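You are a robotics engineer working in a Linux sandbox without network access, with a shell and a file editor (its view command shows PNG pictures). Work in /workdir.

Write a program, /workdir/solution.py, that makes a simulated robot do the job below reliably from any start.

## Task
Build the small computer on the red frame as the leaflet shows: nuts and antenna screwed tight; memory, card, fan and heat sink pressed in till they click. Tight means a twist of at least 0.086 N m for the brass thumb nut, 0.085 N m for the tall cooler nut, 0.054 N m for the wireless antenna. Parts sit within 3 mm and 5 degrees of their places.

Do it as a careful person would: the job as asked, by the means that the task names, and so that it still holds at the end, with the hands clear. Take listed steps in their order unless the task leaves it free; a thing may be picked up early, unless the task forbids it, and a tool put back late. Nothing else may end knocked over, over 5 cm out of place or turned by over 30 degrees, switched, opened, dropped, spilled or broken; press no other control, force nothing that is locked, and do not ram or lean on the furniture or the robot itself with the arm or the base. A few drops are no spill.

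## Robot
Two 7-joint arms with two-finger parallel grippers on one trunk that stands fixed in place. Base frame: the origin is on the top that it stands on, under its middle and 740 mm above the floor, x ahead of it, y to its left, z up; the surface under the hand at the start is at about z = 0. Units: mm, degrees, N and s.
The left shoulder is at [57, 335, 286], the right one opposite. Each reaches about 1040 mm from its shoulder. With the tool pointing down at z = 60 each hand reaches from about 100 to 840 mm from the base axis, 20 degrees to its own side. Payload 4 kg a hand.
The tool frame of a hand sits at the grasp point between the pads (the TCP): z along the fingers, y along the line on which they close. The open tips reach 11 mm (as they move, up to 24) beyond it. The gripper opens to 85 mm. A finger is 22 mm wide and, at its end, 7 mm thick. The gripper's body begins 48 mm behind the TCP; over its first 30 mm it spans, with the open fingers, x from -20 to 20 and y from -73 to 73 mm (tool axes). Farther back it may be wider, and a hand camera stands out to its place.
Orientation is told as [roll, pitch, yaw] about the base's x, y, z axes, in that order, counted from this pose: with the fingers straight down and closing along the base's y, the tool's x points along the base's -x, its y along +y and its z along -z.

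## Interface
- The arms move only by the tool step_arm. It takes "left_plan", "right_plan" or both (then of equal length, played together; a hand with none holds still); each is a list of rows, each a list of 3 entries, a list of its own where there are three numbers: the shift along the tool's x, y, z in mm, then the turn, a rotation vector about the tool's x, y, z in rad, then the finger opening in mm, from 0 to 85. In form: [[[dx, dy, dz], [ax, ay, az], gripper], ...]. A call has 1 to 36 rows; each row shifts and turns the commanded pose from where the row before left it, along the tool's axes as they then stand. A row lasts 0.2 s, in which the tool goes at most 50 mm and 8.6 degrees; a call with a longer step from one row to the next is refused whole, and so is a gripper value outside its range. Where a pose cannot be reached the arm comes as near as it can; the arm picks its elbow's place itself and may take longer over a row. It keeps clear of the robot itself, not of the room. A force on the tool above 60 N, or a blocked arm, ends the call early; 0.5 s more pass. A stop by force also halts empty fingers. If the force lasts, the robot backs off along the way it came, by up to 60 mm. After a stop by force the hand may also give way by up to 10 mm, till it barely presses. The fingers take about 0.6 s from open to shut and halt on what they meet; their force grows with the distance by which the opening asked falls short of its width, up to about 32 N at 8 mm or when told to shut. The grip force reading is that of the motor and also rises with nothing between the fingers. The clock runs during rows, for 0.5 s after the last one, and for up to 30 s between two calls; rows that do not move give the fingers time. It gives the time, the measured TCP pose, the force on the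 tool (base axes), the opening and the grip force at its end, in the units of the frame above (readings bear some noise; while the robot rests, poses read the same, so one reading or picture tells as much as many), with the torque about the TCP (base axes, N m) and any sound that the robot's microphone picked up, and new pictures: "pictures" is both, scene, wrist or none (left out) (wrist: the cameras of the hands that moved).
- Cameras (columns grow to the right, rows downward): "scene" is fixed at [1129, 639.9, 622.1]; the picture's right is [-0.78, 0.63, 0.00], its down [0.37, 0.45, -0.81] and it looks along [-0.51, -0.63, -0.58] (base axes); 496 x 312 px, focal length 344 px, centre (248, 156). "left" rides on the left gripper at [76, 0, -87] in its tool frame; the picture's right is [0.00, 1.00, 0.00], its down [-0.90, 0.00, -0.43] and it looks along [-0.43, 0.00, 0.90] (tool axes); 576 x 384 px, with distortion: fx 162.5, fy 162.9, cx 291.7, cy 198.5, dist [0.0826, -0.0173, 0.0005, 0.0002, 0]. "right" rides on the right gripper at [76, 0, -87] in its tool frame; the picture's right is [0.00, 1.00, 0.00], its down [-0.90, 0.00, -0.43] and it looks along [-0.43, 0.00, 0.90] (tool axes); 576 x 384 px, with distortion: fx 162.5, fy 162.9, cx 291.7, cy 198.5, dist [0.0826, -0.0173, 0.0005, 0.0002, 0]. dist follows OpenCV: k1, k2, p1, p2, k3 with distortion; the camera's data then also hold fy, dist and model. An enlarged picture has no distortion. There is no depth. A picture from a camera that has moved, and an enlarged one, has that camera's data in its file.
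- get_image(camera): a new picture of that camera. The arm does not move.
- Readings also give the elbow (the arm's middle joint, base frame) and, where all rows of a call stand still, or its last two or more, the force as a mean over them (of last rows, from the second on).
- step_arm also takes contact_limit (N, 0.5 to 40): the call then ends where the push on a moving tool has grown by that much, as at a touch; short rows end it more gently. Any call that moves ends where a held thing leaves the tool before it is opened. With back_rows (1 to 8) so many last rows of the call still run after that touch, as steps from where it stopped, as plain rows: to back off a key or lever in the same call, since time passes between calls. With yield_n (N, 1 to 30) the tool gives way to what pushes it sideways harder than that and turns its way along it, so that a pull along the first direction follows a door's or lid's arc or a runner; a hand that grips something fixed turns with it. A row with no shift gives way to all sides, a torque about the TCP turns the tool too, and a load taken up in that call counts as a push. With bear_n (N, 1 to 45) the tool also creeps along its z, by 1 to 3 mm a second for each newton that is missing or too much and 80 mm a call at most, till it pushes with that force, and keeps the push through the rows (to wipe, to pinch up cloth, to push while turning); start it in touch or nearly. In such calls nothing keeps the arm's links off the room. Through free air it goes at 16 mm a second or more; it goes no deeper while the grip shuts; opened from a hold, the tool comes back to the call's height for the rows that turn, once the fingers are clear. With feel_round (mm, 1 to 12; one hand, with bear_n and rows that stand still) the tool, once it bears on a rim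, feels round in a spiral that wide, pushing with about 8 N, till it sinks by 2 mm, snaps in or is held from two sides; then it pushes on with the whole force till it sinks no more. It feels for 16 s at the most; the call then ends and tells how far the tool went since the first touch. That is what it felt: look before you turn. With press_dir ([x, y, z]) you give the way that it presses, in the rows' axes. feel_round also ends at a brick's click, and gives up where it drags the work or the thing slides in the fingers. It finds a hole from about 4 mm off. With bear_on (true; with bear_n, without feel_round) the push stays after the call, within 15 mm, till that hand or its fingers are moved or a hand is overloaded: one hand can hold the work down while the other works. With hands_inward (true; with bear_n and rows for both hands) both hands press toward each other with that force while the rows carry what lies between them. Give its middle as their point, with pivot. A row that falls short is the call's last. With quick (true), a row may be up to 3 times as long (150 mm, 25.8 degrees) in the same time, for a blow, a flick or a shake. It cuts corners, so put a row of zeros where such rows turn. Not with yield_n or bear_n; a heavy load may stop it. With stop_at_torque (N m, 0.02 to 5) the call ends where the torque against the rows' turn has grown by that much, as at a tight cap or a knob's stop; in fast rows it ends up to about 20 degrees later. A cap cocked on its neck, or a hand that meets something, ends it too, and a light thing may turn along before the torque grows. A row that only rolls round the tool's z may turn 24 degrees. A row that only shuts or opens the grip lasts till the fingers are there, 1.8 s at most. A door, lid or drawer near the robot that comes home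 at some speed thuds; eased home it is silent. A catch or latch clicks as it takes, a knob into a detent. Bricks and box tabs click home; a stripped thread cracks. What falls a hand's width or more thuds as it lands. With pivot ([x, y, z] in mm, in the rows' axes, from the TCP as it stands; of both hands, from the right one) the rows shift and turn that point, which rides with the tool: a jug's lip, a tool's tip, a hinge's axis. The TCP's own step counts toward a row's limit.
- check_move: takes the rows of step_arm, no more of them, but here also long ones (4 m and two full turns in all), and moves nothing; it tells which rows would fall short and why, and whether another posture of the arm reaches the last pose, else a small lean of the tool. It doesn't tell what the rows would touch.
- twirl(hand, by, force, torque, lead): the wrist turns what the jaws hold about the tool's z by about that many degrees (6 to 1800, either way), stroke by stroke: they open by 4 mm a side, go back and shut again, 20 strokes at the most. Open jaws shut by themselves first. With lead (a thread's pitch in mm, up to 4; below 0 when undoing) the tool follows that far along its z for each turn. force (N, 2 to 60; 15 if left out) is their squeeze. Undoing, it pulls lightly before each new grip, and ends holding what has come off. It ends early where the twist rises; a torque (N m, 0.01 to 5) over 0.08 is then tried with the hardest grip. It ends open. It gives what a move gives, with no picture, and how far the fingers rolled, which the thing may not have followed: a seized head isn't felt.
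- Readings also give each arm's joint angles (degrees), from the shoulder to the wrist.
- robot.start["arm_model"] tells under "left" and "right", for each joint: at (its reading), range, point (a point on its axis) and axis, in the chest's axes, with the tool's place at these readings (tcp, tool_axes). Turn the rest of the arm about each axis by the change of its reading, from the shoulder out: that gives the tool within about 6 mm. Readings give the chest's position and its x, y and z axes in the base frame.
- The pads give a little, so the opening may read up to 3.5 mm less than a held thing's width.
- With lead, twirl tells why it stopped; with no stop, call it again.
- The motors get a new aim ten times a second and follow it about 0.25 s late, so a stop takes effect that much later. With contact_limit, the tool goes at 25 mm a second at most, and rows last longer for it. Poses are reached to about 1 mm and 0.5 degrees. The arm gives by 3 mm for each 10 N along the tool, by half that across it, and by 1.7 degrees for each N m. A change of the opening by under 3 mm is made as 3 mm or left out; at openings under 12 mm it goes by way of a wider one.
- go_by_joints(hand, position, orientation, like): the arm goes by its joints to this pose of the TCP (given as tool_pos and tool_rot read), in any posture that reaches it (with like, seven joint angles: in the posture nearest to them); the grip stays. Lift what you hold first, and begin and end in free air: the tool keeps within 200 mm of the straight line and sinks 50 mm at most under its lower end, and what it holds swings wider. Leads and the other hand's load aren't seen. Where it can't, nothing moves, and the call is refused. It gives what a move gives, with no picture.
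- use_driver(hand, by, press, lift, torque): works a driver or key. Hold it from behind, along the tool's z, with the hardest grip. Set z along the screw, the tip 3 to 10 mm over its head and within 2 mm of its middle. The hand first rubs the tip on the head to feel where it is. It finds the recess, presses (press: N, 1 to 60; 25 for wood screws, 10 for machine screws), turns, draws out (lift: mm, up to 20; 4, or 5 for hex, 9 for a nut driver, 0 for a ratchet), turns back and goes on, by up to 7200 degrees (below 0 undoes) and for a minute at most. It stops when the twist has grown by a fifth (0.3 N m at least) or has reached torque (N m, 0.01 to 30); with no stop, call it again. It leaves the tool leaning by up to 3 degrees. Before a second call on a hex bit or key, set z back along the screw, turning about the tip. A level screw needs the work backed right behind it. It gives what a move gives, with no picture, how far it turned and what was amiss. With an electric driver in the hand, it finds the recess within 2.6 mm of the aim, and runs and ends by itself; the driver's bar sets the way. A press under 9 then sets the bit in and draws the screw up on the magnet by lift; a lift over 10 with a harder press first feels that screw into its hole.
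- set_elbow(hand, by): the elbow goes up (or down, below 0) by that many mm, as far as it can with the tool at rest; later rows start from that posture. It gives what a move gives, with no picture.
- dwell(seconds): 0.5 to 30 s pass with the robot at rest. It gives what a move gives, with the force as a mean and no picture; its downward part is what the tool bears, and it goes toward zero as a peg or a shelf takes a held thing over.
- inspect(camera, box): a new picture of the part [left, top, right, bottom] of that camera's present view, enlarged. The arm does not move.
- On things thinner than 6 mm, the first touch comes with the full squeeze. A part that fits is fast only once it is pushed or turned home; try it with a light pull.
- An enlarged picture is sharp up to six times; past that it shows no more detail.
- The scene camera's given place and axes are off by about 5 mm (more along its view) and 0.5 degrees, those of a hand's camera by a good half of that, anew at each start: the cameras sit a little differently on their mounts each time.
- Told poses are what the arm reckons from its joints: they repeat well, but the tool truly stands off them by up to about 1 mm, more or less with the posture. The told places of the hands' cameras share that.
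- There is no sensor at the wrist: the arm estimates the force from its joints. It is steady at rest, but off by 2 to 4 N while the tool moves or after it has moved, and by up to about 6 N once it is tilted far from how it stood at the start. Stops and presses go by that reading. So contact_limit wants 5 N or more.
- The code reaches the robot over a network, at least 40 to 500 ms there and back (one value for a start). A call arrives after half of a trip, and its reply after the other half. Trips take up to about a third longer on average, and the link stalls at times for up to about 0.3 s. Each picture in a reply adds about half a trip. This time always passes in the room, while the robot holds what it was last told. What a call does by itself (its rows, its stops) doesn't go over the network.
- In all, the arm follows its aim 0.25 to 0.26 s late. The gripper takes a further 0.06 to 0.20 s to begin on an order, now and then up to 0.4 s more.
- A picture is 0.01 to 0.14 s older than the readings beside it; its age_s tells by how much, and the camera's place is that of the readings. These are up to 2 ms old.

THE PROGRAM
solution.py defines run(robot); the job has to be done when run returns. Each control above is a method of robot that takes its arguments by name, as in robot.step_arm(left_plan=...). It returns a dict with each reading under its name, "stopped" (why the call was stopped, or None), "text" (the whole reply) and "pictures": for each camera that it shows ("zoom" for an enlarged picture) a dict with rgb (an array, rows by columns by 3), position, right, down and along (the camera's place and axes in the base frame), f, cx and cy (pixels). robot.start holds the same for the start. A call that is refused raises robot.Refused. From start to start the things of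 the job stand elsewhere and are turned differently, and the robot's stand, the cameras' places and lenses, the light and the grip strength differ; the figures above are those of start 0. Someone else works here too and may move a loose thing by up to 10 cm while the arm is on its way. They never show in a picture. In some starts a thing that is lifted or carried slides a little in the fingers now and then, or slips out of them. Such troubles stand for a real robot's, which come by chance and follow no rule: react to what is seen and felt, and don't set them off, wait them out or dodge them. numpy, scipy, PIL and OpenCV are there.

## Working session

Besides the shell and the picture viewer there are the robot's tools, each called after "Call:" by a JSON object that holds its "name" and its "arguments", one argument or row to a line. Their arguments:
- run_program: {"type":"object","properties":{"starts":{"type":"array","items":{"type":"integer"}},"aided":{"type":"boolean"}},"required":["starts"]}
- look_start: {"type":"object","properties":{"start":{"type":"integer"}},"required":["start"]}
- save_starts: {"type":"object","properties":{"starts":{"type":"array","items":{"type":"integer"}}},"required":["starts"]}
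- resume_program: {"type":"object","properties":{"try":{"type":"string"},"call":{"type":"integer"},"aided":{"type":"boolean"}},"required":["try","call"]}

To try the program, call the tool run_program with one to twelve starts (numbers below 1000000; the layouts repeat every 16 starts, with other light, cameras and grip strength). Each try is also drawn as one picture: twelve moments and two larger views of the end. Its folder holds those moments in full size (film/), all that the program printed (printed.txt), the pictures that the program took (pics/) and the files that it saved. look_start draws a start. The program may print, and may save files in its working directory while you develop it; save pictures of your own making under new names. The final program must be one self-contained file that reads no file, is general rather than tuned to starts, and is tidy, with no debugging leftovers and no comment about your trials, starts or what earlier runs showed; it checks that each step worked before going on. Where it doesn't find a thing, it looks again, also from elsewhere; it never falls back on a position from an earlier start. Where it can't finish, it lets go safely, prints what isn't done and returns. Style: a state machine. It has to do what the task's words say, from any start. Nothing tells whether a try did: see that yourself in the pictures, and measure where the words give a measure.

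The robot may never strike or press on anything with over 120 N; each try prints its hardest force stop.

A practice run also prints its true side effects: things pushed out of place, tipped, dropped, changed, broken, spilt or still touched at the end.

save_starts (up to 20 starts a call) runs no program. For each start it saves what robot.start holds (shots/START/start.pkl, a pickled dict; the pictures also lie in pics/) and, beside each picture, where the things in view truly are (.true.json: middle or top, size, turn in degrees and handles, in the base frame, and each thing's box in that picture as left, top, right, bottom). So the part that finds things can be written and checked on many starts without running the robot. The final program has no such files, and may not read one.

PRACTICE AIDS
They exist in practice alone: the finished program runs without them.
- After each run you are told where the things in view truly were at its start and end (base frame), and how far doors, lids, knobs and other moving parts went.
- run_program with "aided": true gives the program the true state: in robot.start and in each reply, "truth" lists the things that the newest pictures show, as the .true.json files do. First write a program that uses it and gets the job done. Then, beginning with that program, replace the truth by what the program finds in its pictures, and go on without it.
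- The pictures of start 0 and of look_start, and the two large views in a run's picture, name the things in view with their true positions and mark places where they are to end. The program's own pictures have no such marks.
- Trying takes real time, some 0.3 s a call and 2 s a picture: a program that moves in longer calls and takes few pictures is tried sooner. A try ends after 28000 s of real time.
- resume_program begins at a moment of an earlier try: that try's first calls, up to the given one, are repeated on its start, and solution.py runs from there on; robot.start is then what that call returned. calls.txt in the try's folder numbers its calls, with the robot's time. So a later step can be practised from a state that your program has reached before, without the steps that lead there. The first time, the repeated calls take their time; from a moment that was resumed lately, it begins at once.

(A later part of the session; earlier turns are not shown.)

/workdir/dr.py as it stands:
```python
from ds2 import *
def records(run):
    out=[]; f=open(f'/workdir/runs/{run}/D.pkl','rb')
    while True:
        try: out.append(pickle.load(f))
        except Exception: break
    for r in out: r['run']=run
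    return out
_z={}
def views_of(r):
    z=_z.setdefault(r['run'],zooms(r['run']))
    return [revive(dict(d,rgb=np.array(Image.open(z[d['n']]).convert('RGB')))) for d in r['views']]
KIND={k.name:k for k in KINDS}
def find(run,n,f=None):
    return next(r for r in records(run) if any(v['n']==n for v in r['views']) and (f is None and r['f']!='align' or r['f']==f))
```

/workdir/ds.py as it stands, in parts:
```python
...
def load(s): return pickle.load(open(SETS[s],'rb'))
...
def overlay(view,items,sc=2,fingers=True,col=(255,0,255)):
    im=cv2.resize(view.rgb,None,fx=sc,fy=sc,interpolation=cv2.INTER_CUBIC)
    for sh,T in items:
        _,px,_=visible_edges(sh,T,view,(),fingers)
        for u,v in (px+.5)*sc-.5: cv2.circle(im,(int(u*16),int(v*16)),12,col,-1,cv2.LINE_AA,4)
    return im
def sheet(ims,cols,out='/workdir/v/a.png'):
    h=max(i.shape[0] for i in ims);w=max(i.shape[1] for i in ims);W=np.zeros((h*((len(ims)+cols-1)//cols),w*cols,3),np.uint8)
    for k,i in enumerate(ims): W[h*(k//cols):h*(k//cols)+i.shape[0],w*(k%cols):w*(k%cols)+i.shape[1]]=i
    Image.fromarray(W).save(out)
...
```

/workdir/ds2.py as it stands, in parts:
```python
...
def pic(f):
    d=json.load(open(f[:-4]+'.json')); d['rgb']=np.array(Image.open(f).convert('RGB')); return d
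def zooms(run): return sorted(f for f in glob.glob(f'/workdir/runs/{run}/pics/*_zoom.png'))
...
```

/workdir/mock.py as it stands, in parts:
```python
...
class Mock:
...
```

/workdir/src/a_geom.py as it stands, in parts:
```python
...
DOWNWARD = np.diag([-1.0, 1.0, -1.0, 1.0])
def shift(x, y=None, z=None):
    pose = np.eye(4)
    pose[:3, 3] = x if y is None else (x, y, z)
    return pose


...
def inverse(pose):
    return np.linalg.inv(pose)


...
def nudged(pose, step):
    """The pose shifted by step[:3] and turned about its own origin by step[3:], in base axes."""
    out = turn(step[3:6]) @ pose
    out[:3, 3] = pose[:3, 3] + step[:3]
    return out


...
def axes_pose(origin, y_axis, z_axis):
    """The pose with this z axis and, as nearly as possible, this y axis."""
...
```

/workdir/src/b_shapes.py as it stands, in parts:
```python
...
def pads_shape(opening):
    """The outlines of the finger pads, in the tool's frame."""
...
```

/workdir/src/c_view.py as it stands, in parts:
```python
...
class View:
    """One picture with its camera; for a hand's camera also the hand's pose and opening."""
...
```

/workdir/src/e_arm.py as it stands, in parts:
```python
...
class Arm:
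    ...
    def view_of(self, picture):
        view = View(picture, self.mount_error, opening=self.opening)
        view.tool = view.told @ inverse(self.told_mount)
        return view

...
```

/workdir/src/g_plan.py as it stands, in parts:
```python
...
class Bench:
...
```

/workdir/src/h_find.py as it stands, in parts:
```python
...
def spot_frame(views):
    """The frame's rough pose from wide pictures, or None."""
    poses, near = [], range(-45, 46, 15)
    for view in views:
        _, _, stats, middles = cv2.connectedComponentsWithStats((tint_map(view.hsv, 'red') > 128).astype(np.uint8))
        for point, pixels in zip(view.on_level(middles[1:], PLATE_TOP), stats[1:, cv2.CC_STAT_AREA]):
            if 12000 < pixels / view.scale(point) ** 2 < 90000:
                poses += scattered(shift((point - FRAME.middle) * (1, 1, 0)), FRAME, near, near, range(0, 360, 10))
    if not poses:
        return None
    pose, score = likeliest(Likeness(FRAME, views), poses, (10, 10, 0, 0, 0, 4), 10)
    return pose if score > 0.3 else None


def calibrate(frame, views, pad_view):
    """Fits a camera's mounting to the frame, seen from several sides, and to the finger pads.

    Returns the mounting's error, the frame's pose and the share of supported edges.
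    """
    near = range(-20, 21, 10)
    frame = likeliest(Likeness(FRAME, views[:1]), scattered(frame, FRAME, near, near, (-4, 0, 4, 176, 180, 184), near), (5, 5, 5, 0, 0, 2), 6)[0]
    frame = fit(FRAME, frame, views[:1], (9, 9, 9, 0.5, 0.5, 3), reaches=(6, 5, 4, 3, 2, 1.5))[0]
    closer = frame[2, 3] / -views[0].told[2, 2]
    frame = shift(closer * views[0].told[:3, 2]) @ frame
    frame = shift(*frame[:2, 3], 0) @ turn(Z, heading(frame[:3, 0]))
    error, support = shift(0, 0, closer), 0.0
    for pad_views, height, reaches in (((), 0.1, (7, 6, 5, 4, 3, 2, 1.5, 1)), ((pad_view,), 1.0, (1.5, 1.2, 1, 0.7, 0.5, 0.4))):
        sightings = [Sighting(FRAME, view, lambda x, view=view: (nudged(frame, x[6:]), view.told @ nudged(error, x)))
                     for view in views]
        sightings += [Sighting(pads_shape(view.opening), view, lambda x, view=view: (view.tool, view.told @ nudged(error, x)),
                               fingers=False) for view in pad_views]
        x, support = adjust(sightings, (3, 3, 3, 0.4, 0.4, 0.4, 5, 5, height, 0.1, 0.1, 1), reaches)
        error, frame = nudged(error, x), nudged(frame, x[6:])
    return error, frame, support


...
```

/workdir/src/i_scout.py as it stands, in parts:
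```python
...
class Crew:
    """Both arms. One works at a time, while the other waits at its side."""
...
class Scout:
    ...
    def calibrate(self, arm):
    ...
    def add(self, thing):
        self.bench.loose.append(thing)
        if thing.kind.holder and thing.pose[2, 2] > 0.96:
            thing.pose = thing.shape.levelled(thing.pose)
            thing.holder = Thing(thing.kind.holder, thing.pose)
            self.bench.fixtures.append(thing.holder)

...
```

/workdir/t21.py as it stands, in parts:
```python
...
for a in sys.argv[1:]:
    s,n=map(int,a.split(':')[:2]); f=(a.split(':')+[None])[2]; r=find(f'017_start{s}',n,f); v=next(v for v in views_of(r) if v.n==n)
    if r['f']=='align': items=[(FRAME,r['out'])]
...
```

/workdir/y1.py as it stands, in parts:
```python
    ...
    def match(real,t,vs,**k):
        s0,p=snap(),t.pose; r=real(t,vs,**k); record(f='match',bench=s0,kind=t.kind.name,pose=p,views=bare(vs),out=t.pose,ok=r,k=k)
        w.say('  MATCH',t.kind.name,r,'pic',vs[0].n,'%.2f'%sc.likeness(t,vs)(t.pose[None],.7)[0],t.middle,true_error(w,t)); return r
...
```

```bash
cd /workdir && cat src/g_plan.py
```

```text
# --------------------------------------------------------------------------
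# What stands where on the bench, and how a part gets to its seat.
# --------------------------------------------------------------------------

@dataclass(eq=False)
class Thing:
    shape: Shape
    pose: np.ndarray
    kind: Kind = None
    holder: object = None
    examined: bool = False

    @property
    def middle(self):
        return carry(self.pose, self.shape.middle)

    @property
    def corners(self):
        return carry(self.pose, box_corners(self.shape.bounds))


@dataclass
class Bench:
    frame: Thing = None
    mat: Thing = None
    clearings: tuple = ()
    fixtures: list = field(default_factory=list)
    loose: list = field(default_factory=list)
    mounted: list = field(default_factory=list)

    def things(self, *without):
        return [thing for thing in [self.frame, *self.fixtures, *self.loose, *self.mounted] if thing and thing not in without]

    def hiding(self, *without):
        """The things as the cameras' code takes them."""
        return [(thing.shape, thing.pose) for thing in self.things(*without)]

    def host(self, step):
        return next(thing for thing in [self.frame, *self.mounted] if thing.kind is step.host)

    def seat(self, step):
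        host = self.host(step).pose
        return shift(carry(host, step.seat)) @ turn(Z, heading(host[:3, 0]))

    def move_frame(self, change):
        for thing in [self.frame, *self.mounted]:
            thing.pose = change @ thing.pose

    def missing(self, kind):
        return sum(step.kind is kind for step in STEPS) - sum(thing.kind is kind for thing in self.things())

    @property
    def complete(self):
        return not any(self.missing(kind) for kind in KINDS)

    def relief(self, *without):
        return Relief(self.things(*without) + [self.mat] * bool(self.mat))


class Relief:
    """How high things stand over each square millimetre of the table."""

    CORNER, SIZE = np.array([100, -650]), (1300, 900)

    def __init__(self, things):
        self.maps = {0: np.zeros(self.SIZE, np.uint16)}     # in tenths of a millimetre
        boxes = [carry(thing.pose, box_corners(box)) for thing in things for box in thing.shape.solids]
        for corners in sorted(boxes, key=lambda corners: corners[:, 2].max()):
            outline = cv2.convexHull(((corners[:, :2] - self.CORNER) * 16).round().astype(np.int32))
            cv2.fillConvexPoly(self.maps[0], outline, float(10 * corners[:, 2].max()), shift=4)

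    def heights(self, points, radius=0):
        """The greatest height within the radius of each point."""
        radius = round(radius)
        if radius not in self.maps:
            shape = cv2.MORPH_ELLIPSE if radius < 10 else cv2.MORPH_RECT
            self.maps[radius] = cv2.dilate(self.maps[0], cv2.getStructuringElement(shape, (2 * radius + 1,) * 2))
        columns, rows = ((points[..., k] - self.CORNER[k] + 0.5).astype(int).clip(0, self.SIZE[1 - k] - 1) for k in range(2))
        return self.maps[radius][rows, columns] / 10

    def headroom(self, poses, groups, margin=0.0):
        """For each pose, how far its groups of points stay over all that is within the margin of them."""
        room = np.full(len(poses), np.inf)
        for points, radius in groups:
            placed = carry(poses, points)
            over = placed[..., 2] - self.heights(placed, radius + margin)
            room = np.minimum(room, over.min(1) - (radius - 1.2) / 2)
        return room

    def cramp(self, tools, widths):
        """How little room the hand has at these poses, to shut on these widths; infinite where it has none."""
        costs = np.full(len(tools), np.inf)
        for width in np.unique(widths):
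            hand, free = hand_skin(slack(width), width), np.flatnonzero(widths == width)
            for group in ((hand[0][0][::23], 1.2), *hand[::-1]):
                free = free[self.headroom(tools[free], [group]) > 0.2]
            costs[free] = np.clip(1 - self.headroom(tools[free], hand, 2) / 1.5, 0, 1.3)
        return costs

    def passes(self, arm, poses):
        """Whether the upper arm and the forearm stay clear."""
        elbow, wrist = arm.limbs(poses)
        points = np.array([a + share * (b - a) for a, b in ((arm.shoulder, elbow), (elbow, wrist)) for share in (0.35, 0.55, 0.75, 1)])
        return (points[..., 2] - self.heights(points, 40)).min(0) > 50


@dataclass
class Leg:
    """Where a held part goes next: to its seat, to a rest on the bench, or into the other hand."""
    end: str
    pose: np.ndarray
    grip: Grips = None


def tilts(poses, grips, most_lean=65.0, most_slant=38.0):
    """For each pose of a part and each grip, the cost of the tool's lean and of the slant of its fingers' line."""
    leans = np.degrees(np.arccos(np.clip(-poses[:, 2, :3] @ grips.poses[:, :3, 2].T, -1, 1)))
    slants = np.degrees(np.arcsin(np.abs(poses[:, 2, :3] @ grips.poses[:, :3, 1].T).clip(0, 1)))
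    return np.where((leans <= most_lean) & (slants <= most_slant), (leans / 25) ** 2 + (slants / 15) ** 2, np.inf)


def strain(relief, arm, poses, grips, lift, costs, enough=np.inf):
    """Adds to such a table what the arm's reach and the room for the hand cost, from the cheapest entries on, till enough remain."""
    rows, columns = np.nonzero(np.isfinite(costs))
    tools, table = poses[rows] @ grips.poses[columns], np.full(costs.shape, np.inf)
    costs = costs[rows, columns] + (np.where(relief.passes(arm, tools), arm.effort(tools, lift), np.inf) if arm else 0)
    order = np.argsort(costs)[:np.isfinite(costs).sum()]
    for chosen in np.array_split(order, len(order) // 150 + 1):
        table[rows[chosen], columns[chosen]] = costs[chosen] + relief.cramp(tools[chosen], grips.widths[columns[chosen]])
        if np.isfinite(table).sum() >= enough:
            break
    return table


class Planner:
    """Weighs the ways of getting one part to its seat: in one go, by way of the bench, or from hand to hand."""

    DETOUR, MOST_LEGS = 4.0, 3
    MEETING = np.array([520.0, 0.0, 220.0])

    def __init__(self, bench, crew, part, step):
        self.bench, self.crew, self.part, self.step = bench, crew, part, step
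        self.kind, self.grips = part.kind, part.kind.grips
        self.relief = bench.relief(part)
        self.memo = {}

    def bearable(self, cost, legs):
        """Whether a way of so many legs is good enough not to look for longer ones."""
        return cost < (np.inf if legs == self.MOST_LEGS else 2 + (self.DETOUR + 2) * legs)

    def pick(self):
        """The arm that is to pick the part up, the twin of the part's pose that its grip refers to, and that grip."""
        for legs in range(1, self.MOST_LEGS + 1):
            cost, arm, twin, grip = self.pickup(self.part.pose, legs)
            if self.bearable(cost, legs):
                return arm, twin, grip
        raise Trouble('there is no way to take it to its place')

    def next_leg(self, arm, grip):
        for legs in range(1, self.MOST_LEGS + 1):
            costs = {'seat': self.at_seat(arm, grip).min(), 'rest': self.by_rest(grip, legs).min(), 'pass': self.by_pass(arm, grip, legs)[0].min()}
            if self.bearable(min(costs.values()), legs):
                end = min(costs, key=costs.get)
                if end == 'seat':
                    return Leg(end, self.seats[self.at_seat(arm, grip).argmin()])
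                if end == 'rest':
                    return self.resting(arm, grip, self.kind.rests[self.by_rest(grip, legs).argmin()], legs - 1)
                costs, poses, takers = self.by_pass(arm, grip, legs)
                return Leg(end, poses[0, costs.argmin()], takers[costs.argmin()])
        raise Trouble('it cannot be put anywhere as it is held')

    def pickup(self, pose, legs):
        """The best way of picking the part up from this pose: its cost, the arm, the pose's twin and the grip."""
        twins, ways = self.kind.twins(pose), []
        for arm in self.crew.arms:
            costs = tilts(twins, self.grips) + self.holding(arm, legs) + 0.7 * (arm is not self.crew.nearest(pose[:3, 3]))
            table = strain(self.relief, arm, twins, self.grips, 16, costs, 200)
            twin, grip = np.unravel_index(table.argmin(), table.shape)
            ways.append((table.min(), arm, twins[twin], self.grips[grip]))
        return min(ways, key=lambda way: way[0])

    def holding(self, arm, legs):
        """The cost of getting to the seat in at most so many legs from each of the part's grips."""
        if (arm, legs) not in self.memo:
            if legs == 1:
                costs = self.at_seat(arm, self.grips).min(0) + self.grips.costs
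            else:
                costs = np.minimum(self.holding(arm, legs - 1), self.by_rest(self.grips, legs).min(0) + self.grips.costs)
                if self.passable:
                    twins = self.kind.twins(self.part.pose)
                    givers = self.shortlist(strain(self.relief, arm, twins, self.grips, 16, tilts(twins, self.grips) + self.grips.costs).min(0))
                    passed = self.by_pass(arm, self.grips[givers], legs)[0].min(1, initial=np.inf)
                    costs[givers] = np.minimum(costs[givers], passed + self.grips.costs[givers])
            self.memo[arm, legs] = costs
        return self.memo[arm, legs]

    # -- straight to the seat

    @cached_property
    def seats(self):
        return self.kind.twins(raised(self.bench.seat(self.step), self.step.rest * bool(self.step.thread)))

    def at_seat(self, arm, grips):
        costs = tilts(self.seats, grips, 51 if self.step.thread else 36)
        if self.step.press_at:
            costs += np.linalg.norm((carry(grips.poses, (0, 0, 20)) - self.step.press_at)[:, :2], axis=1) / 12
        return strain(self.relief, arm, self.seats, grips, self.step.mouth + 6, costs)

    # -- by way of the bench

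    def grounded(self, grips):
        """The cost of each grip on the part when it rests on open ground, for each way in which it can."""
        if grips is not self.grips or 'grounded' not in self.memo:
            twins = [self.kind.twins(self.kind.shape.rested(stance, 0), 2) for stance in self.kind.rests]
            costs = np.array([strain(Relief([]), None, poses, grips, 0, tilts(poses, grips, most_slant=8)).min(0) for poses in twins])
            if grips is not self.grips:
                return costs
            self.memo['grounded'] = costs
        return self.memo['grounded']

    def by_rest(self, grips, legs):
        if legs == 1:
            return np.full((1, len(grips)), np.inf)
        again = np.min([(self.grounded(self.grips) + self.holding(arm, legs - 1)).min(1) for arm in self.crew.arms], 0)
        return self.grounded(grips) + again[:, None] + self.DETOUR

    def spots(self):
        """A few open places where the part could be put down, each with its cost."""
        points, room = self.bench.clearings
        reach = self.kind.shape.radius + 6
        crowding = sum(np.clip(self.relief.heights(points[:, None] + circle(radius, 0, 24), 8) - 0.4 * radius, 0, 25).mean(1)
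                       for radius in (25, 45, 70, 100, 140))
        costs = crowding / 5 + np.linalg.norm(points - self.part.middle, axis=1) / 400 + 0.5 * (points[:, 2] < MAT_TOP)
        costs[(room < reach) | (self.relief.heights(points, reach) > MAT_TOP + 1)] = np.inf
        for _ in range(10):
            if np.isfinite(costs).any():
                yield points[costs.argmin()], costs.min()
                costs[np.linalg.norm(points - points[costs.argmin()], axis=1) < 90] = np.inf

    def resting(self, arm, grip, stance, legs=0):
        """The leg that puts the part down in this stance, where it can be taken on in so many more."""
        shape, best = self.kind.shape, (np.inf, None)
        turned = np.concatenate([self.kind.twins(turn(Z, yaw) @ stance, 2) for yaw in range(0, 360, 15)])
        for spot, cost in self.spots():
            poses = np.array([shape.rested(shift(spot - carry(pose, shape.middle)) @ pose, spot[2]) for pose in turned])
            costs = cost + strain(self.relief, arm, poses, grip, 30, tilts(poses, grip, most_slant=8))[:, 0]
            for number in np.argsort(costs)[:12:4 if stance is not UPRIGHT else 12]:
                if costs[number] < best[0]:
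                    total = costs[number] + (self.pickup(poses[number], legs)[0] if legs else 0)
                    best = min(best, (total, poses[number]), key=lambda way: way[0])
        if best[1] is None:
            raise Trouble('there is no room to put it down')
        return Leg('rest', best[1])

    # -- from hand to hand

    @property
    def passable(self):
        return self.kind.turns and self.kind.shape.radius > 22

    def shortlist(self, costs, count=30):
        """The cheapest grips that are unlike each other."""
        poses, kept = self.grips.poses, []
        free = np.isfinite(costs)
        for best in np.argsort(costs):
            if free[best] and len(kept) < count:
                kept.append(best)
                free &= (np.linalg.norm(poses[:, :3, 3] - poses[best, :3, 3], axis=1) > 9) | ((poses * poses[best])[:, :3, :3].sum((1, 2)) < 2.96)
        return np.array(kept, int)

    def by_pass(self, giver, given, legs):
        """For each given grip and each of a few for the other hand: the cost, and the pose in which the part is passed; also those few."""
        if legs == 1 or not self.passable:
            return np.full((len(given), 1), np.inf), None, None
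        taker = self.crew.other(giver)
        takers = self.shortlist(self.holding(taker, legs - 1))
        if not len(takers):
            return np.full((len(given), 1), np.inf), None, None
        taken = self.grips[takers]
        first, second = np.broadcast_arrays(given.poses[:, None], taken.poses[None])
        across = unit(second[..., :3, 2] - first[..., :3, 2] + 1e-6) * giver.side
        ahead = first[..., :3, 2] + second[..., :3, 2] + 1e-3 * first[..., :3, 0]
        ahead = unit(ahead - dot(ahead, across)[..., None] * across)
        upright = np.tile(np.eye(4), (*ahead.shape[:2], 1, 1))
        upright[..., :3, :3] = np.stack([np.cross(across, -ahead), across, -ahead], -2)
        upright[..., :3, 3] = -(upright[..., :3, :3] @ (first + second)[..., :3, 3:])[..., 0] / 2
        poses = np.array([shift(self.MEETING) @ turn(Y, -pitch) @ upright for pitch in (0, 20, 40, 60, 80)])
        costs = giver.effort(poses @ first) + taker.effort(poses @ second) + taker.effort(poses @ second @ shift(0, 0, -90))
        costs[:, angle_between(first[..., :3, 2], second[..., :3, 2]) < 75] = np.inf
        poses, costs = np.take_along_axis(poses, costs.argmin(0)[None, ..., None, None], 0)[0], costs.min(0)
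        for width in np.unique(taken.widths):
            points = np.vstack([skin(boxes, 11) for boxes in finger_solids(slack(width, 12), width)] + [skin(PALM, 16), skin(CUFF, 32)])
            for row, (pose, held) in enumerate(zip(given.poses, given.widths)):
                chosen = np.flatnonzero(np.isfinite(costs[row]) & (taken.widths == width))
                near = [within(inverse(pose) @ taken.poses[chosen], points, hand_solids(slack(held)), margin) for margin in (6, 14)]
                costs[row, chosen] += np.where(near[0], np.inf, 1.5 * near[1])
        return costs + self.holding(taker, legs - 1)[takers] + self.DETOUR, poses, taken
```

```bash
cd /workdir && cat > t23.py <<'E'
from dr import *
import h_cal
E
cat > t23.py <<'E'
from dr import *
import glob,os,re
src=open('src/h_find.py').read()
def variant(a,b):
    g=dict(globals()); exec(src.replace(a,b),g); return g['calibrate']
V={'1.0':calibrate,'0.05':variant('((pad_view,), 1.0,','((pad_view,), 0.02,')}
ORG={1:(-50,50),2:(-50,-50),6:(-50,-50),9:(-50,-50),4:(-100,0),7:(-100,0),15:(-100,0),10:(-100,-50),12:(-150,50)}
for s in (32,34,35,37,41,44,45):
    run=f'017_start{s}'; m=Mock(s); m.start['pictures']={n:pic(f'runs/{run}/pics/000_{n}.png') for n in('left','right','scene')}
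    b=Bench(); c=Crew(m,b); fs=zooms(run); o=np.add((685,-65),ORG.get(s%16,(0,0))); fr=shift(*o,0)
    for k,a in enumerate(c.arms):
        vs=[a.view_of(pic(f)) for f in fs[20*k:20*k+5]]; line=f'{s} {a.name:5}'
        for n,f in V.items():
            e,F,sup=f(fr,vs[:4],vs[4]); line+=f' | {n}: err {G(e)} frame {G(inverse(fr)@F)} {sup:.2f}'
        print(re.sub(' +',' ',line))
E
OMP_NUM_THREADS=1 python3 t23.py
```

```text
32 left | 1.0: err [-0.96 -2.47 -2.5 0.06 0.2 -0.06] frame [ 0.39 1.26 -0.21 -0.2 -0.03 0.33] 0.72 | 0.05: err [-0.92 -2.47 -2.68 0.04 0.19 -0.08] frame [ 0.44 1.3 -0. -0.21 -0.04 0.35] 0.72
32 right | 1.0: err [ 2.01 -0.25 -6.8 0.17 -0.08 0.3 ] frame [-1. 0.79 0.83 -0.08 0.01 0.06] 0.74 | 0.05: err [ 2.02 -0.7 -6.05 0.16 -0.08 0.31] frame [-1. 0.77 -0. -0.08 0.01 0.04] 0.74
34 left | 1.0: err [-0.96 2.64 -0.15 0.09 0.43 -0.57] frame [ 0.02 1.67 0.04 -0.11 -0.19 0.47] 0.76 | 0.05: err [-0.96 2.6 -0.1 0.09 0.43 -0.57] frame [ 0.02 1.66 0. -0.11 -0.19 0.47] 0.76
34 right | 1.0: err [-1.43 -2.1 1.4 -0.05 0.04 -0.14] frame [ 0.16 -0.13 -0.01 -0.03 -0. -0.04] 0.78 | 0.05: err [-1.43 -2.09 1.39 -0.05 0.04 -0.14] frame [ 0.16 -0.14 -0. -0.03 -0. -0.05] 0.78
35 left | 1.0: err [-2.6 2.43 0.12 -0.13 0.17 -0.13] frame [-0.42 -0.11 -0.29 -0.14 -0.04 0.12] 0.74 | 0.05: err [-2.61 2.6 -0.12 -0.12 0.17 -0.13] frame [-0.43 -0.11 -0. -0.14 -0.04 0.12] 0.74
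35 right | 1.0: err [0. 0. 4.03 0. 0. 0. ] frame [-4.47 -5.3 0. 0. 0. 0.39] 0.00 | 0.05: err [0. 0. 4.03 0. 0. 0. ] frame [-4.47 -5.3 0. 0. 0. 0.39] 0.00
37 left | 1.0: err [ 0.7 2.96 3.16 0.15 -0.13 -0.35] frame [ 0.68 0.42 -0.03 0.08 -0.09 0.17] 0.73 | 0.05: err [ 0.7 2.96 3.13 0.15 -0.13 -0.35] frame [ 0.68 0.42 -0. 0.08 -0.09 0.17] 0.73
37 right | 1.0: err [ 1.32 2.7 -0.38 -0. 0.28 -0.39] frame [-0.57 0.15 -0.19 0.06 -0.06 -0.08] 0.71 | 0.05: err [ 1.35 2.78 -0.56 -0. 0.28 -0.4 ] frame [-0.56 0.16 -0. 0.05 -0.07 -0.07] 0.71
41 left | 1.0: err [ 0.23 -2.93 -8.67 0.17 0.3 -0.3 ] frame [ 0.04 0.87 -0.05 -0.1 -0. 0.43] 0.76 | 0.05: err [ 0.21 -2.93 -8.73 0.17 0.31 -0.31] frame [ 0.06 0.89 -0. -0.11 -0. 0.44] 0.76
41 right | 1.0: err [ -0.32 -0.26 -10.7 0.07 0.01 -0.06] frame [ -25.95 80.5 -0.01 0. -0. -177.34] 0.11 | 0.05: err [ -0.31 -0.26 -10.72 0.06 0.01 -0.06] frame [ -25.92 80.59 0. 0. -0. -177.35] 0.11
44 left | 1.0: err [-0.2 -2.26 -5.16 -0.28 -0.22 0.2 ] frame [-0.29 0.11 -0.49 -0. -0.08 -0.12] 0.76 | 0.05: err [-0.2 -2.04 -5.61 -0.28 -0.22 0.2 ] frame [-0.29 0.12 -0. -0. -0.08 -0.11] 0.76
44 right | 1.0: err [ 1.46 -1.68 -1.86 -0.31 -0.46 0.32] frame [-0.26 -1.73 -1.53 -0.12 -0.06 -0.22] 0.79 | 0.05: err [ 1.53 -0.7 -3.23 -0.26 -0.47 0.31] frame [-0.29 -1.73 0. -0.11 -0.06 -0.22] 0.79
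45 left | 1.0: err [-2.66 1.75 1.4 -0.12 0.19 0.2 ] frame [-0.19 -0.06 0.02 -0.2 -0.04 -0.1 ] 0.66 | 0.05: err [-2.66 1.74 1.42 -0.12 0.19 0.2 ] frame [-0.19 -0.06 -0. -0.2 -0.05 -0.1 ] 0.66
45 right | 1.0: err [-0.79 -1.53 2.09 -0.23 0.02 -0.26] frame [-1.05 -1.17 -0.01 0. 0.09 0.36] 0.70 | 0.05: err [-0.79 -1.52 2.08 -0.23 0.02 -0.26] frame [-1.05 -1.17 -0. -0. 0.09 0.36] 0.70
```

```bash
cd /workdir && cat > t24.py <<'E'
from dr import *
for s in (32,34,35,37,41,44,45):
    seen=[]
    for r in records(f'017_start{s}'):
        v=r['views'][0]; e=G(inverse(v['told'])@v['pose']).round(2)
        if not any(np.allclose(e,x,atol=.02) for x in seen): seen.append(e); print(s,v['n'],e)
E
OMP_NUM_THREADS=1 python3 t24.py; ls runs/017_start41/pics | head -50 | grep png | tr '\n' ' '; grep -n "" runs/017_start41/log.txt | sed -n 1,40p | cut -c1-100
```

```text
32 40 [ 3.22 -0.42 -6.08  0.21 -0.32  0.23]
32 48 [-0.05 -3.58 -2.7  -0.14  0.   -0.06]
34 40 [-1.6  -2.55  2.19 -0.07  0.07 -0.13]
34 42 [-0.55  2.27  0.12  0.06  0.34 -0.55]
35 40 [ 5.75  0.28  0.36  0.18 -0.23  0.22]
35 69 [-2.4   2.    0.02 -0.21  0.14 -0.14]
37 40 [ 0.74  3.41 -0.57  0.08  0.38 -0.36]
37 57 [-0.97  1.09  3.26 -0.24  0.24 -0.24]
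41 40 [-0.78 -0.9  -4.29  0.06  0.36 -0.35]
41 48 [ 0.21 -2.87 -8.51  0.19  0.31 -0.28]
44 40 [ 2.63 -0.36 -3.63 -0.23 -0.67  0.22]
44 42 [-0.2  -1.73 -5.76 -0.24 -0.22  0.2 ]
45 40 [-1.53  1.77  1.11 -0.16  0.02  0.04]
45 44 [-1.04 -0.2   2.48 -0.1   0.01  0.02]
000_left.png 000_right.png 000_scene.png 007_zoom.png 009_zoom.png 012_zoom.png 015_zoom.png 016_zoom.png 019_zoom.png 020_zoom.png 021_zoom.png 023_zoom.png 024_zoom.png 025_zoom.png 027_zoom.png 028_zoom.png 029_zoom.png 032_zoom.png 033_zoom.png 034_zoom.png 036_zoom.png 037_zoom.png 038_zoom.png 043_zoom.png 045_zoom.png 1:== prepare motherboard t0 real 0
2:#1 t8 go_by l 0  [400.2, 499.7, 330.0] [0.2, -0.1, -154.3] F [1.0, -3.9, -0.6] w 85.3 J7 1.5 
3:#2 t16 go_by r 0  [399.7, -500.3, 329.9] [0.2, 0.2, 154.2] F [2.2, 1.0, 2.6] w 85.3 J7 0.4 
4:== survey motherboard t16 real 20
5:#3 t24 step_ l 27  [604.4, -2.3, 207.5] [0.0, -0.5, 58.4] F [0.1, -0.1, -0.7] w 85.3 J7 79.0 
6:#4 t24 inspect left [44, 0, 412, 245]
7:#5 t27 step_ l 13  [555.0, -4.7, 169.6] [0.1, -0.2, 145.5] F [1.3, -0.4, 0.2] w 85.3 J7 -6.1 
8:#6 t27 inspect left [121, 0, 465, 230]
9:#7 t31 step_ l 13  [572.6, -30.8, 139.4] [0.0, -0.2, -135.6] F [1.3, -3.3, 0.5] w 85.3 J7 -77.1 
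10:#8 t31 inspect left [142, 0, 561, 279]
11:#9 t38 step_ l 30  [517.2, -41.0, 151.3] [-0.1, -0.1, 0.6] F [2.0, 0.0, -0.6] w 85.3 J7 117.4 
12:#10 t38 inspect left [158, 171, 382, 320]
13:#11 t38 inspect left [184, 178, 398, 321]
14:#12 t43 step_ l 16  [629.6, 20.4, 219.8] [0.0, 0.2, 89.8] F [-0.3, -0.6, -1.0] w 85.3 J7 53.2 
15:#13 t43 inspect left [90, 60, 330, 220]
16:#14 t43 inspect left [254, 60, 494, 220]
17:#15 t43 inspect left [70, 0, 514, 296]
18:#16 t45 step_ l 4  [539.6, 121.0, 220.3] [0.0, -0.2, 90.3] F [1.6, -1.8, -1.6] w 85.3 J7 51.2 
19:#17 t45 inspect left [90, 60, 330, 220]
20:#18 t45 inspect left [254, 60, 494, 220]
21:#19 t45 inspect left [70, 0, 514, 296]
22:#20 t47 step_ l 4  [629.7, 221.9, 219.7] [0.1, -0.2, 90.3] F [0.4, -1.5, -2.3] w 85.3 J7 65.8 
23:#21 t47 inspect left [90, 60, 330, 220]
24:#22 t47 inspect left [254, 60, 494, 220]
25:#23 t47 inspect left [70, 0, 514, 296]
26:#24 t49 step_ l 4  [540.0, 320.7, 219.8] [0.0, -0.2, 89.8] F [1.5, -3.0, -1.5] w 85.3 J7 74.0 
27:#25 t49 inspect left [90, 60, 330, 220]
28:#26 t49 inspect left [254, 60, 494, 220]
29:#27 t49 inspect left [70, 0, 514, 296]
30:#28 t51 step_ l 4  [629.7, 421.4, 219.8] [0.2, -0.1, 89.7] F [0.0, -2.3, -1.1] w 85.3 J7 86.5 
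31:#29 t51 inspect left [90, 60, 330, 220]
32:#30 t51 inspect left [254, 60, 494, 220]
33:#31 t51 inspect left [70, 0, 514, 296]
34:#32 t56 step_ l 17  [400.1, 500.2, 329.2] [0.1, 0.2, -154.1] F [2.3, -1.6, -2.7] w 85.3 J7 -0.4 
35:#33 t61 step_ r 23  [646.4, -90.1, 211.4] [0.0, 0.5, -67.4] F [1.1, 0.2, 3.2] w 85.3 J7 80.0 
36:#34 t61 inspect right [122, 0, 493, 247]
37:#35 t64 step_ r 13  [598.2, -80.7, 171.6] [0.0, 0.3, -155.0] F [1.1, 1.2, 2.4] w 85.3 J7 -4.5 
38:#36 t64 inspect right [114, 0, 487, 248]
39:#37 t67 step_ r 11  [621.2, -58.9, 139.5] [0.0, -0.2, 126.1] F [1.5, 1.3, 2.1] w 85.3 J7 -75.3 
40:#38 t67 inspect right [90, 0, 519, 286]
```

```bash
cd /workdir && cat > t25.py <<'E'
from dr import *
ims=[]
for s,k,e in ((45,0,[-1.04,-0.2,2.48,-0.1,0.01,0.02]),(45,0,[-2.66,1.75,1.4,-0.12,0.19,0.2]),(37,0,[-0.97,1.09,3.26,-0.24,0.24,-0.24]),(37,0,[0.7,2.96,3.16,0.15,-0.13,-0.35])):
    run=f'017_start{s}'; m=Mock(s); m.start['pictures']={n:pic(f'runs/{run}/pics/000_{n}.png') for n in('left','right','scene')}
    a=Crew(m,Bench()).arms[k]; a.mount_error=nudged(np.eye(4),np.array(e)); a.opening=85.3; v=a.view_of(pic(zooms(run)[20*k+4]))
    ims.append(overlay(v,[(pads_shape(85.3),v.tool)],1.5,False)[150:])
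sheet(ims,2)
E
OMP_NUM_THREADS=1 python3 t25.py
```

```text
(no output)
```

View /workdir/v/a.png

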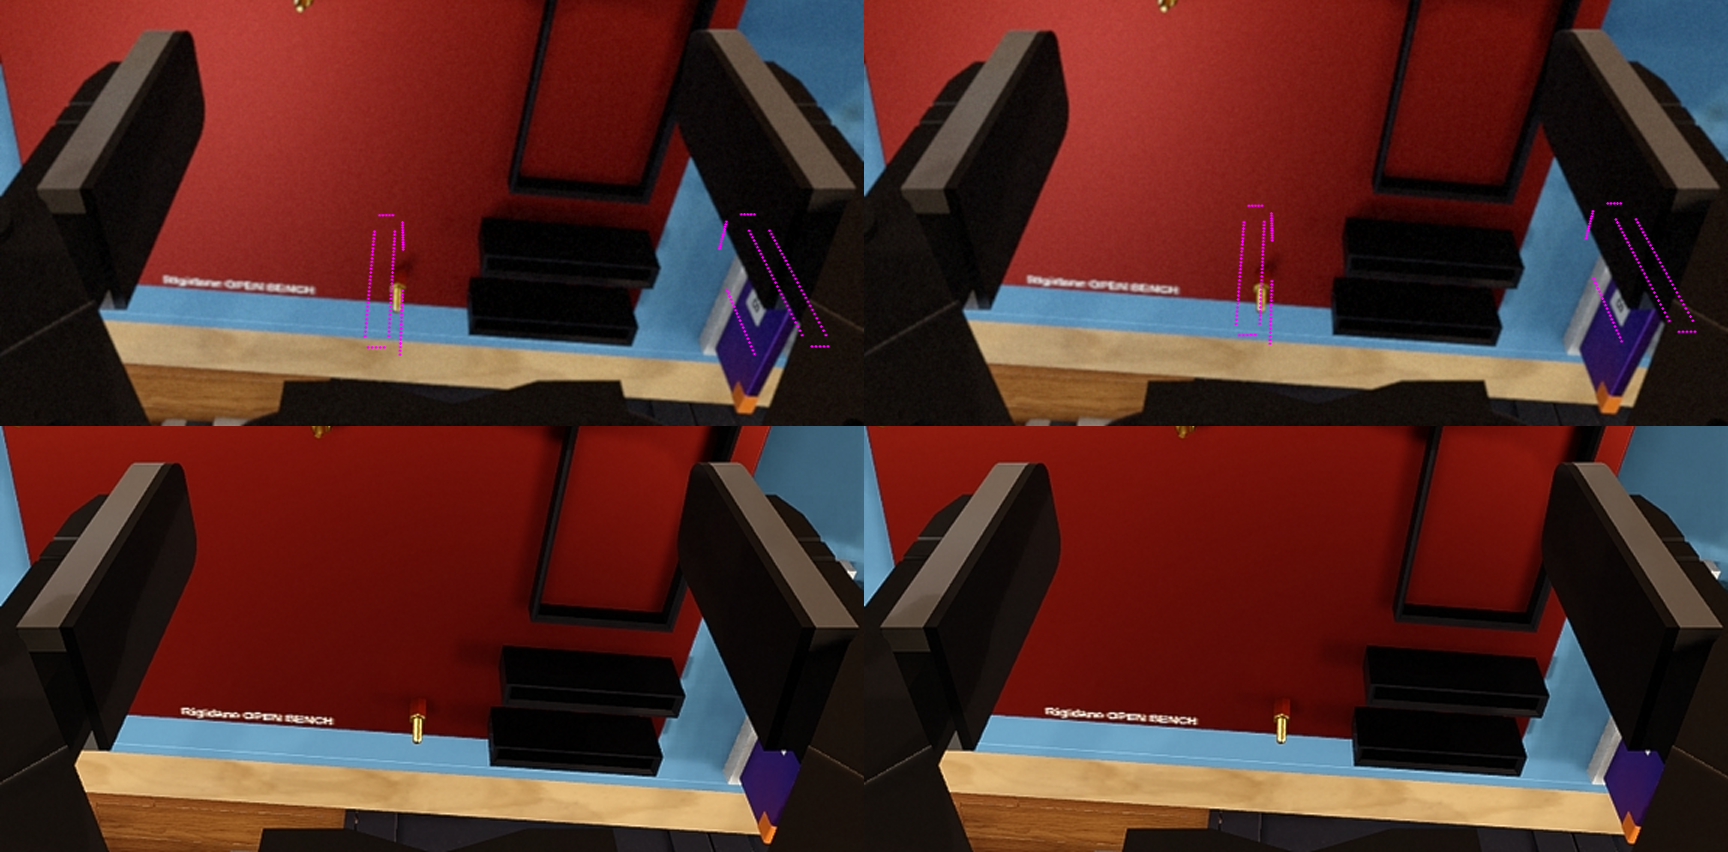

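```bash
cd /workdir && cat >> dr.py <<'E'
ORG={1:(-50,50),2:(-50,-50),6:(-50,-50),9:(-50,-50),4:(-100,0),7:(-100,0),15:(-100,0),10:(-100,-50),12:(-150,50)}
def origin(s): return shift(*np.add((685,-65),ORG.get(s%16,(0,0))),0)
def mounts(run):
    v=records(run)[0]['views'][0]; return inverse(v['tool'])@v['told']
def view_at(run,n,err=np.eye(4),opening=85.3):
    v=View(pic(zooms(run)[n]),err,opening=opening); v.tool=v.told@inverse(TM); v.n=n; return v
TM=mounts('017_start32')
E
cat > t25.py <<'E'
from dr import *
import re
print([G(inverse(TM)@mounts(f'017_start{s}')).round(2) for s in (34,35,37)])
ims=[]
for s in (32,34,35,37,41,44,45):
  for k in (0,1):
    run=f'017_start{s}'; vs=[view_at(run,20*k+i) for i in range(5)]
    e,F,sup=calibrate(origin(s),vs[:4],vs[4]); print(re.sub(' +',' ',f'{s} {k} err {G(e)} frame {G(inverse(origin(s))@F)} {sup:.2f}'))
    v=view_at(run,20*k+4,e); im=overlay(v,[(pads_shape(85.3),v.tool)],1.5,False)[150:490]; ims.append(np.hstack([im[:,:230],im[:,-230:]]))
sheet(ims,4)
E
OMP_NUM_THREADS=1 python3 t25.py
```

```text
[array([ 1.12,  0.84,  0.22,  0.01, -0.05,  0.05]), array([ 0.15,  0.22, -0.  , -0.07, -0.03,  0.04]), array([ 0.85, -0.05, -0.13, -0.03, -0.02,  0.09])]
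32 0 err [ 0.55 -2.2 -3.75 -0.01 -0.07 -0.12] frame [ 0.4 1.12 1.01 -0.19 -0.02 0.3 ] 0.77
32 1 err [ 3.22 -0.49 -6.37 0.18 -0.32 0.24] frame [-0.99 0.68 0.23 -0.06 0.09 0.01] 0.83
34 0 err [ 0.29 2.5 -0.63 0.01 0.14 -0.48] frame [-0.4 1.38 0.36 -0.06 -0.23 0.21] 0.80
34 1 err [ 0.07 -1.5 2.05 0.11 -0.28 -0.08] frame [ 0.05 -0.18 -0.74 -0.03 0.04 -0.21] 0.82
35 0 err [-1.6 3.09 -0.8 -0.09 0.01 -0.2 ] frame [-0.51 -0.14 0.65 -0.25 -0.05 0.17] 0.79
35 1 err [ 5.87 0.6 0.1 0.2 -0.26 0.23] frame [-0.36 -0.41 0.73 -0.08 -0.02 -0.15] 0.85
37 0 err [ 0.15 2.47 2.15 -0.07 0.02 -0.2 ] frame [ 0.58 0.24 2. -0.04 -0.06 0.16] 0.80
37 1 err [ 1.77 3.4 -0.85 0.08 0.2 -0.4 ] frame [-0.6 0.12 0.49 0.04 -0.04 -0.1 ] 0.78
41 0 err [ 1.23 -1.81 -8.39 0.39 0.1 -0.19] frame [-0.42 0.56 0.03 -0.1 -0.03 0.21] 0.80
41 1 err [ 0.37 -1.11 -3.69 0.07 0.17 -0.46] frame [-0.16 0.94 0.45 0.02 -0.14 0.07] 0.80
44 0 err [ 0.99 -0.31 -6.84 -0.08 -0.43 0.12] frame [-0.27 0.03 1.45 -0. -0.06 -0.13] 0.85
44 1 err [ 2.39 0.72 -3.76 -0.06 -0.62 0.17] frame [-0.39 -1.72 0.77 -0.09 -0.04 -0.19] 0.83
45 0 err [-1.29 2.8 0.12 -0.06 -0.03 0.03] frame [ 0.13 0.03 1.48 -0.15 -0.01 0.05] 0.73
45 1 err [-0.04 -0.64 2.27 -0.14 -0.17 0.02] frame [-1.5 -1.91 0.22 -0.01 0.11 -0.01] 0.80
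```

View /workdir/v/a.png

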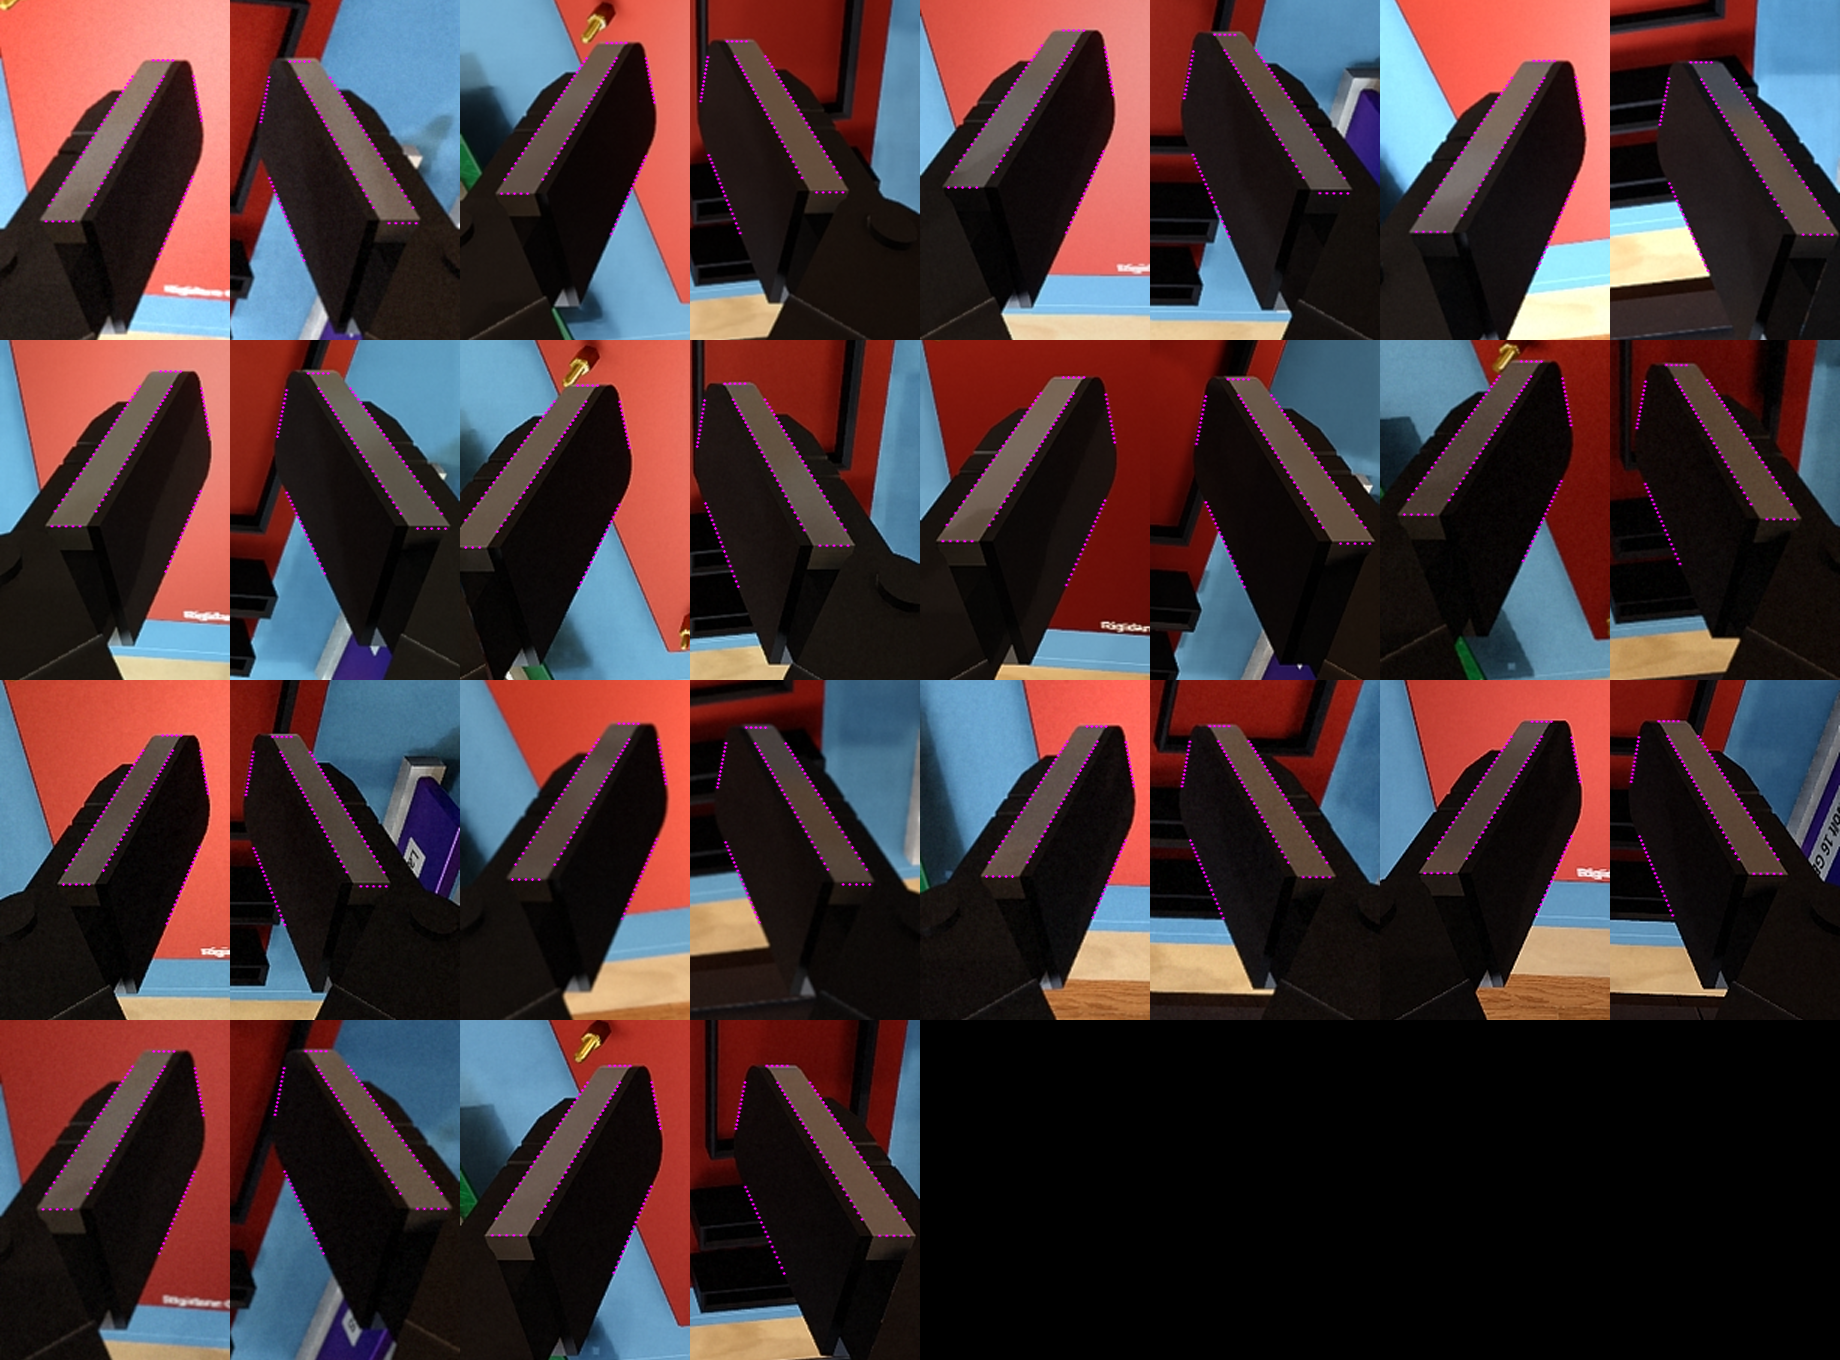

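```bash
cd /workdir && cat > t26.py <<'E'
from dr import *
import re
def pose_of(p,a):
    T=shift(p); T[:3,:3]=Rotation.from_euler('xyz',a,degrees=True).as_matrix()@DOWNWARD[:3,:3]; return T
for s in (32,34,37):
    run=f'017_start{s}'; last={}; res={'l':[],'r':[]}; files={int(f.split('/')[-1].split('_')[0]):f for f in zooms(run)}; n=0; z=zooms(run)
    for l in open(f'runs/{run}/log.txt'):
        m=re.match(r'#(\d+) t\d+ \S+ ([lr]) .*?\[([^\]]*)\] \[([^\]]*)\] F',l)
        if m: last[m.group(2)]=pose_of(eval(m.group(3)),eval(m.group(4)))
        m=re.match(r'#(\d+) t\d+ inspect (l|r)',l)
        if m and n<len(z):
            d=json.load(open(z[n][:-4]+'.json')); n+=1; res[m.group(2)].append(G(inverse(TM)@inverse(last[m.group(2)])@axes_pose(d['position'],d['down'],d['along'])))
    for k,v in res.items(): print(s,k,len(v),np.mean(v,0),np.std(v,0))
    used={}
    for r in records(run):
        v=r['views'][0]; used[tuple(G(inverse(TM)@inverse(v['tool'])@v['told']).round(2))]=v['n']
    print('  used',[np.array(k) for k in used])
print(TM, d)
E
OMP_NUM_THREADS=1 python3 t26.py; head -c 600 runs/017_start32/calls.txt
```

```text
32 l 40 [ 0.37  0.92 -0.94  0.05 -0.02 -0.04] [0.29 0.26 0.29 0.06 0.06 0.05]
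32 r 30 [ 0.53  0.82  0.1   0.05  0.05 -0.03] [0.45 0.34 0.3  0.06 0.05 0.04]
  used [array([ 0.,  0.,  0.,  0.,  0., -0.]), array([ 0.6 ,  1.15, -0.78, -0.08, -0.06, -0.02])]
34 l 64 [ 0.6   0.95 -0.88  0.07 -0.05  0.01] [0.26 0.34 0.28 0.07 0.07 0.05]
34 r 61 [ 0.52  0.26 -0.18  0.05  0.01  0.03] [0.45 0.5  0.32 0.07 0.06 0.07]
  used [array([ 1.12,  0.84,  0.22,  0.01, -0.05,  0.05]), array([ 0.5 ,  0.55, -1.03, -0.04, -0.06, -0.01])]
37 l 60 [ 0.59  1.   -0.98  0.06 -0.07  0.04] [0.18 0.17 0.19 0.06 0.05 0.03]
37 r 40 [ 0.18  0.76  0.25  0.08 -0.02  0.06] [0.49 0.38 0.3  0.04 0.06 0.04]
  used [array([ 0.85, -0.05, -0.13, -0.03, -0.02,  0.09]), array([ 0.75,  1.25, -1.1 ,  0.01,  0.  ,  0.07])]
[[  0.    -0.9   -0.43  76.9 ]
 [  1.     0.     0.    -0.55]
 [ -0.    -0.43   0.9  -86.  ]
 [  0.     0.     0.     1.  ]] {'position': [741.3, -19.9, 177.0], 'right': [-0.0041, -1.0, -0.0017], 'down': [-0.9366, 0.0032, 0.3506], 'along': [-0.3506, 0.0029, -0.9366], 'f': 248.6, 'cx': 288.4, 'cy': 162.0, 'age_s': 0.052}
1 7.6 s go_by_joints
2 15.6 s go_by_joints
3 22.6 s step_arm
4 22.8 s inspect
5 26.2 s step_arm
6 26.4 s inspect
7 29.5 s step_arm
8 29.7 s inspect
9 36.5 s step_arm
10 36.7 s inspect
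11 37.0 s inspect
12 41.8 s step_arm
13 42.0 s inspect
14 42.4 s inspect
15 42.7 s inspect
16 44.5 s step_arm
17 44.7 s inspect
18 45.0 s inspect
19 45.3 s inspect
20 47.1 s step_arm
21 47.3 s inspect
22 47.6 s inspect
23 48.0 s inspect
24 49.7 s step_arm
25 50.0 s inspect
26 50.3 s inspect
27 50.6 s inspect
28 52.3 s step_arm
29 52.5 s inspect
30 52.8 s inspect
31 53.1 s inspect
32 57.4 s step_arm
33 63.2 s step
```

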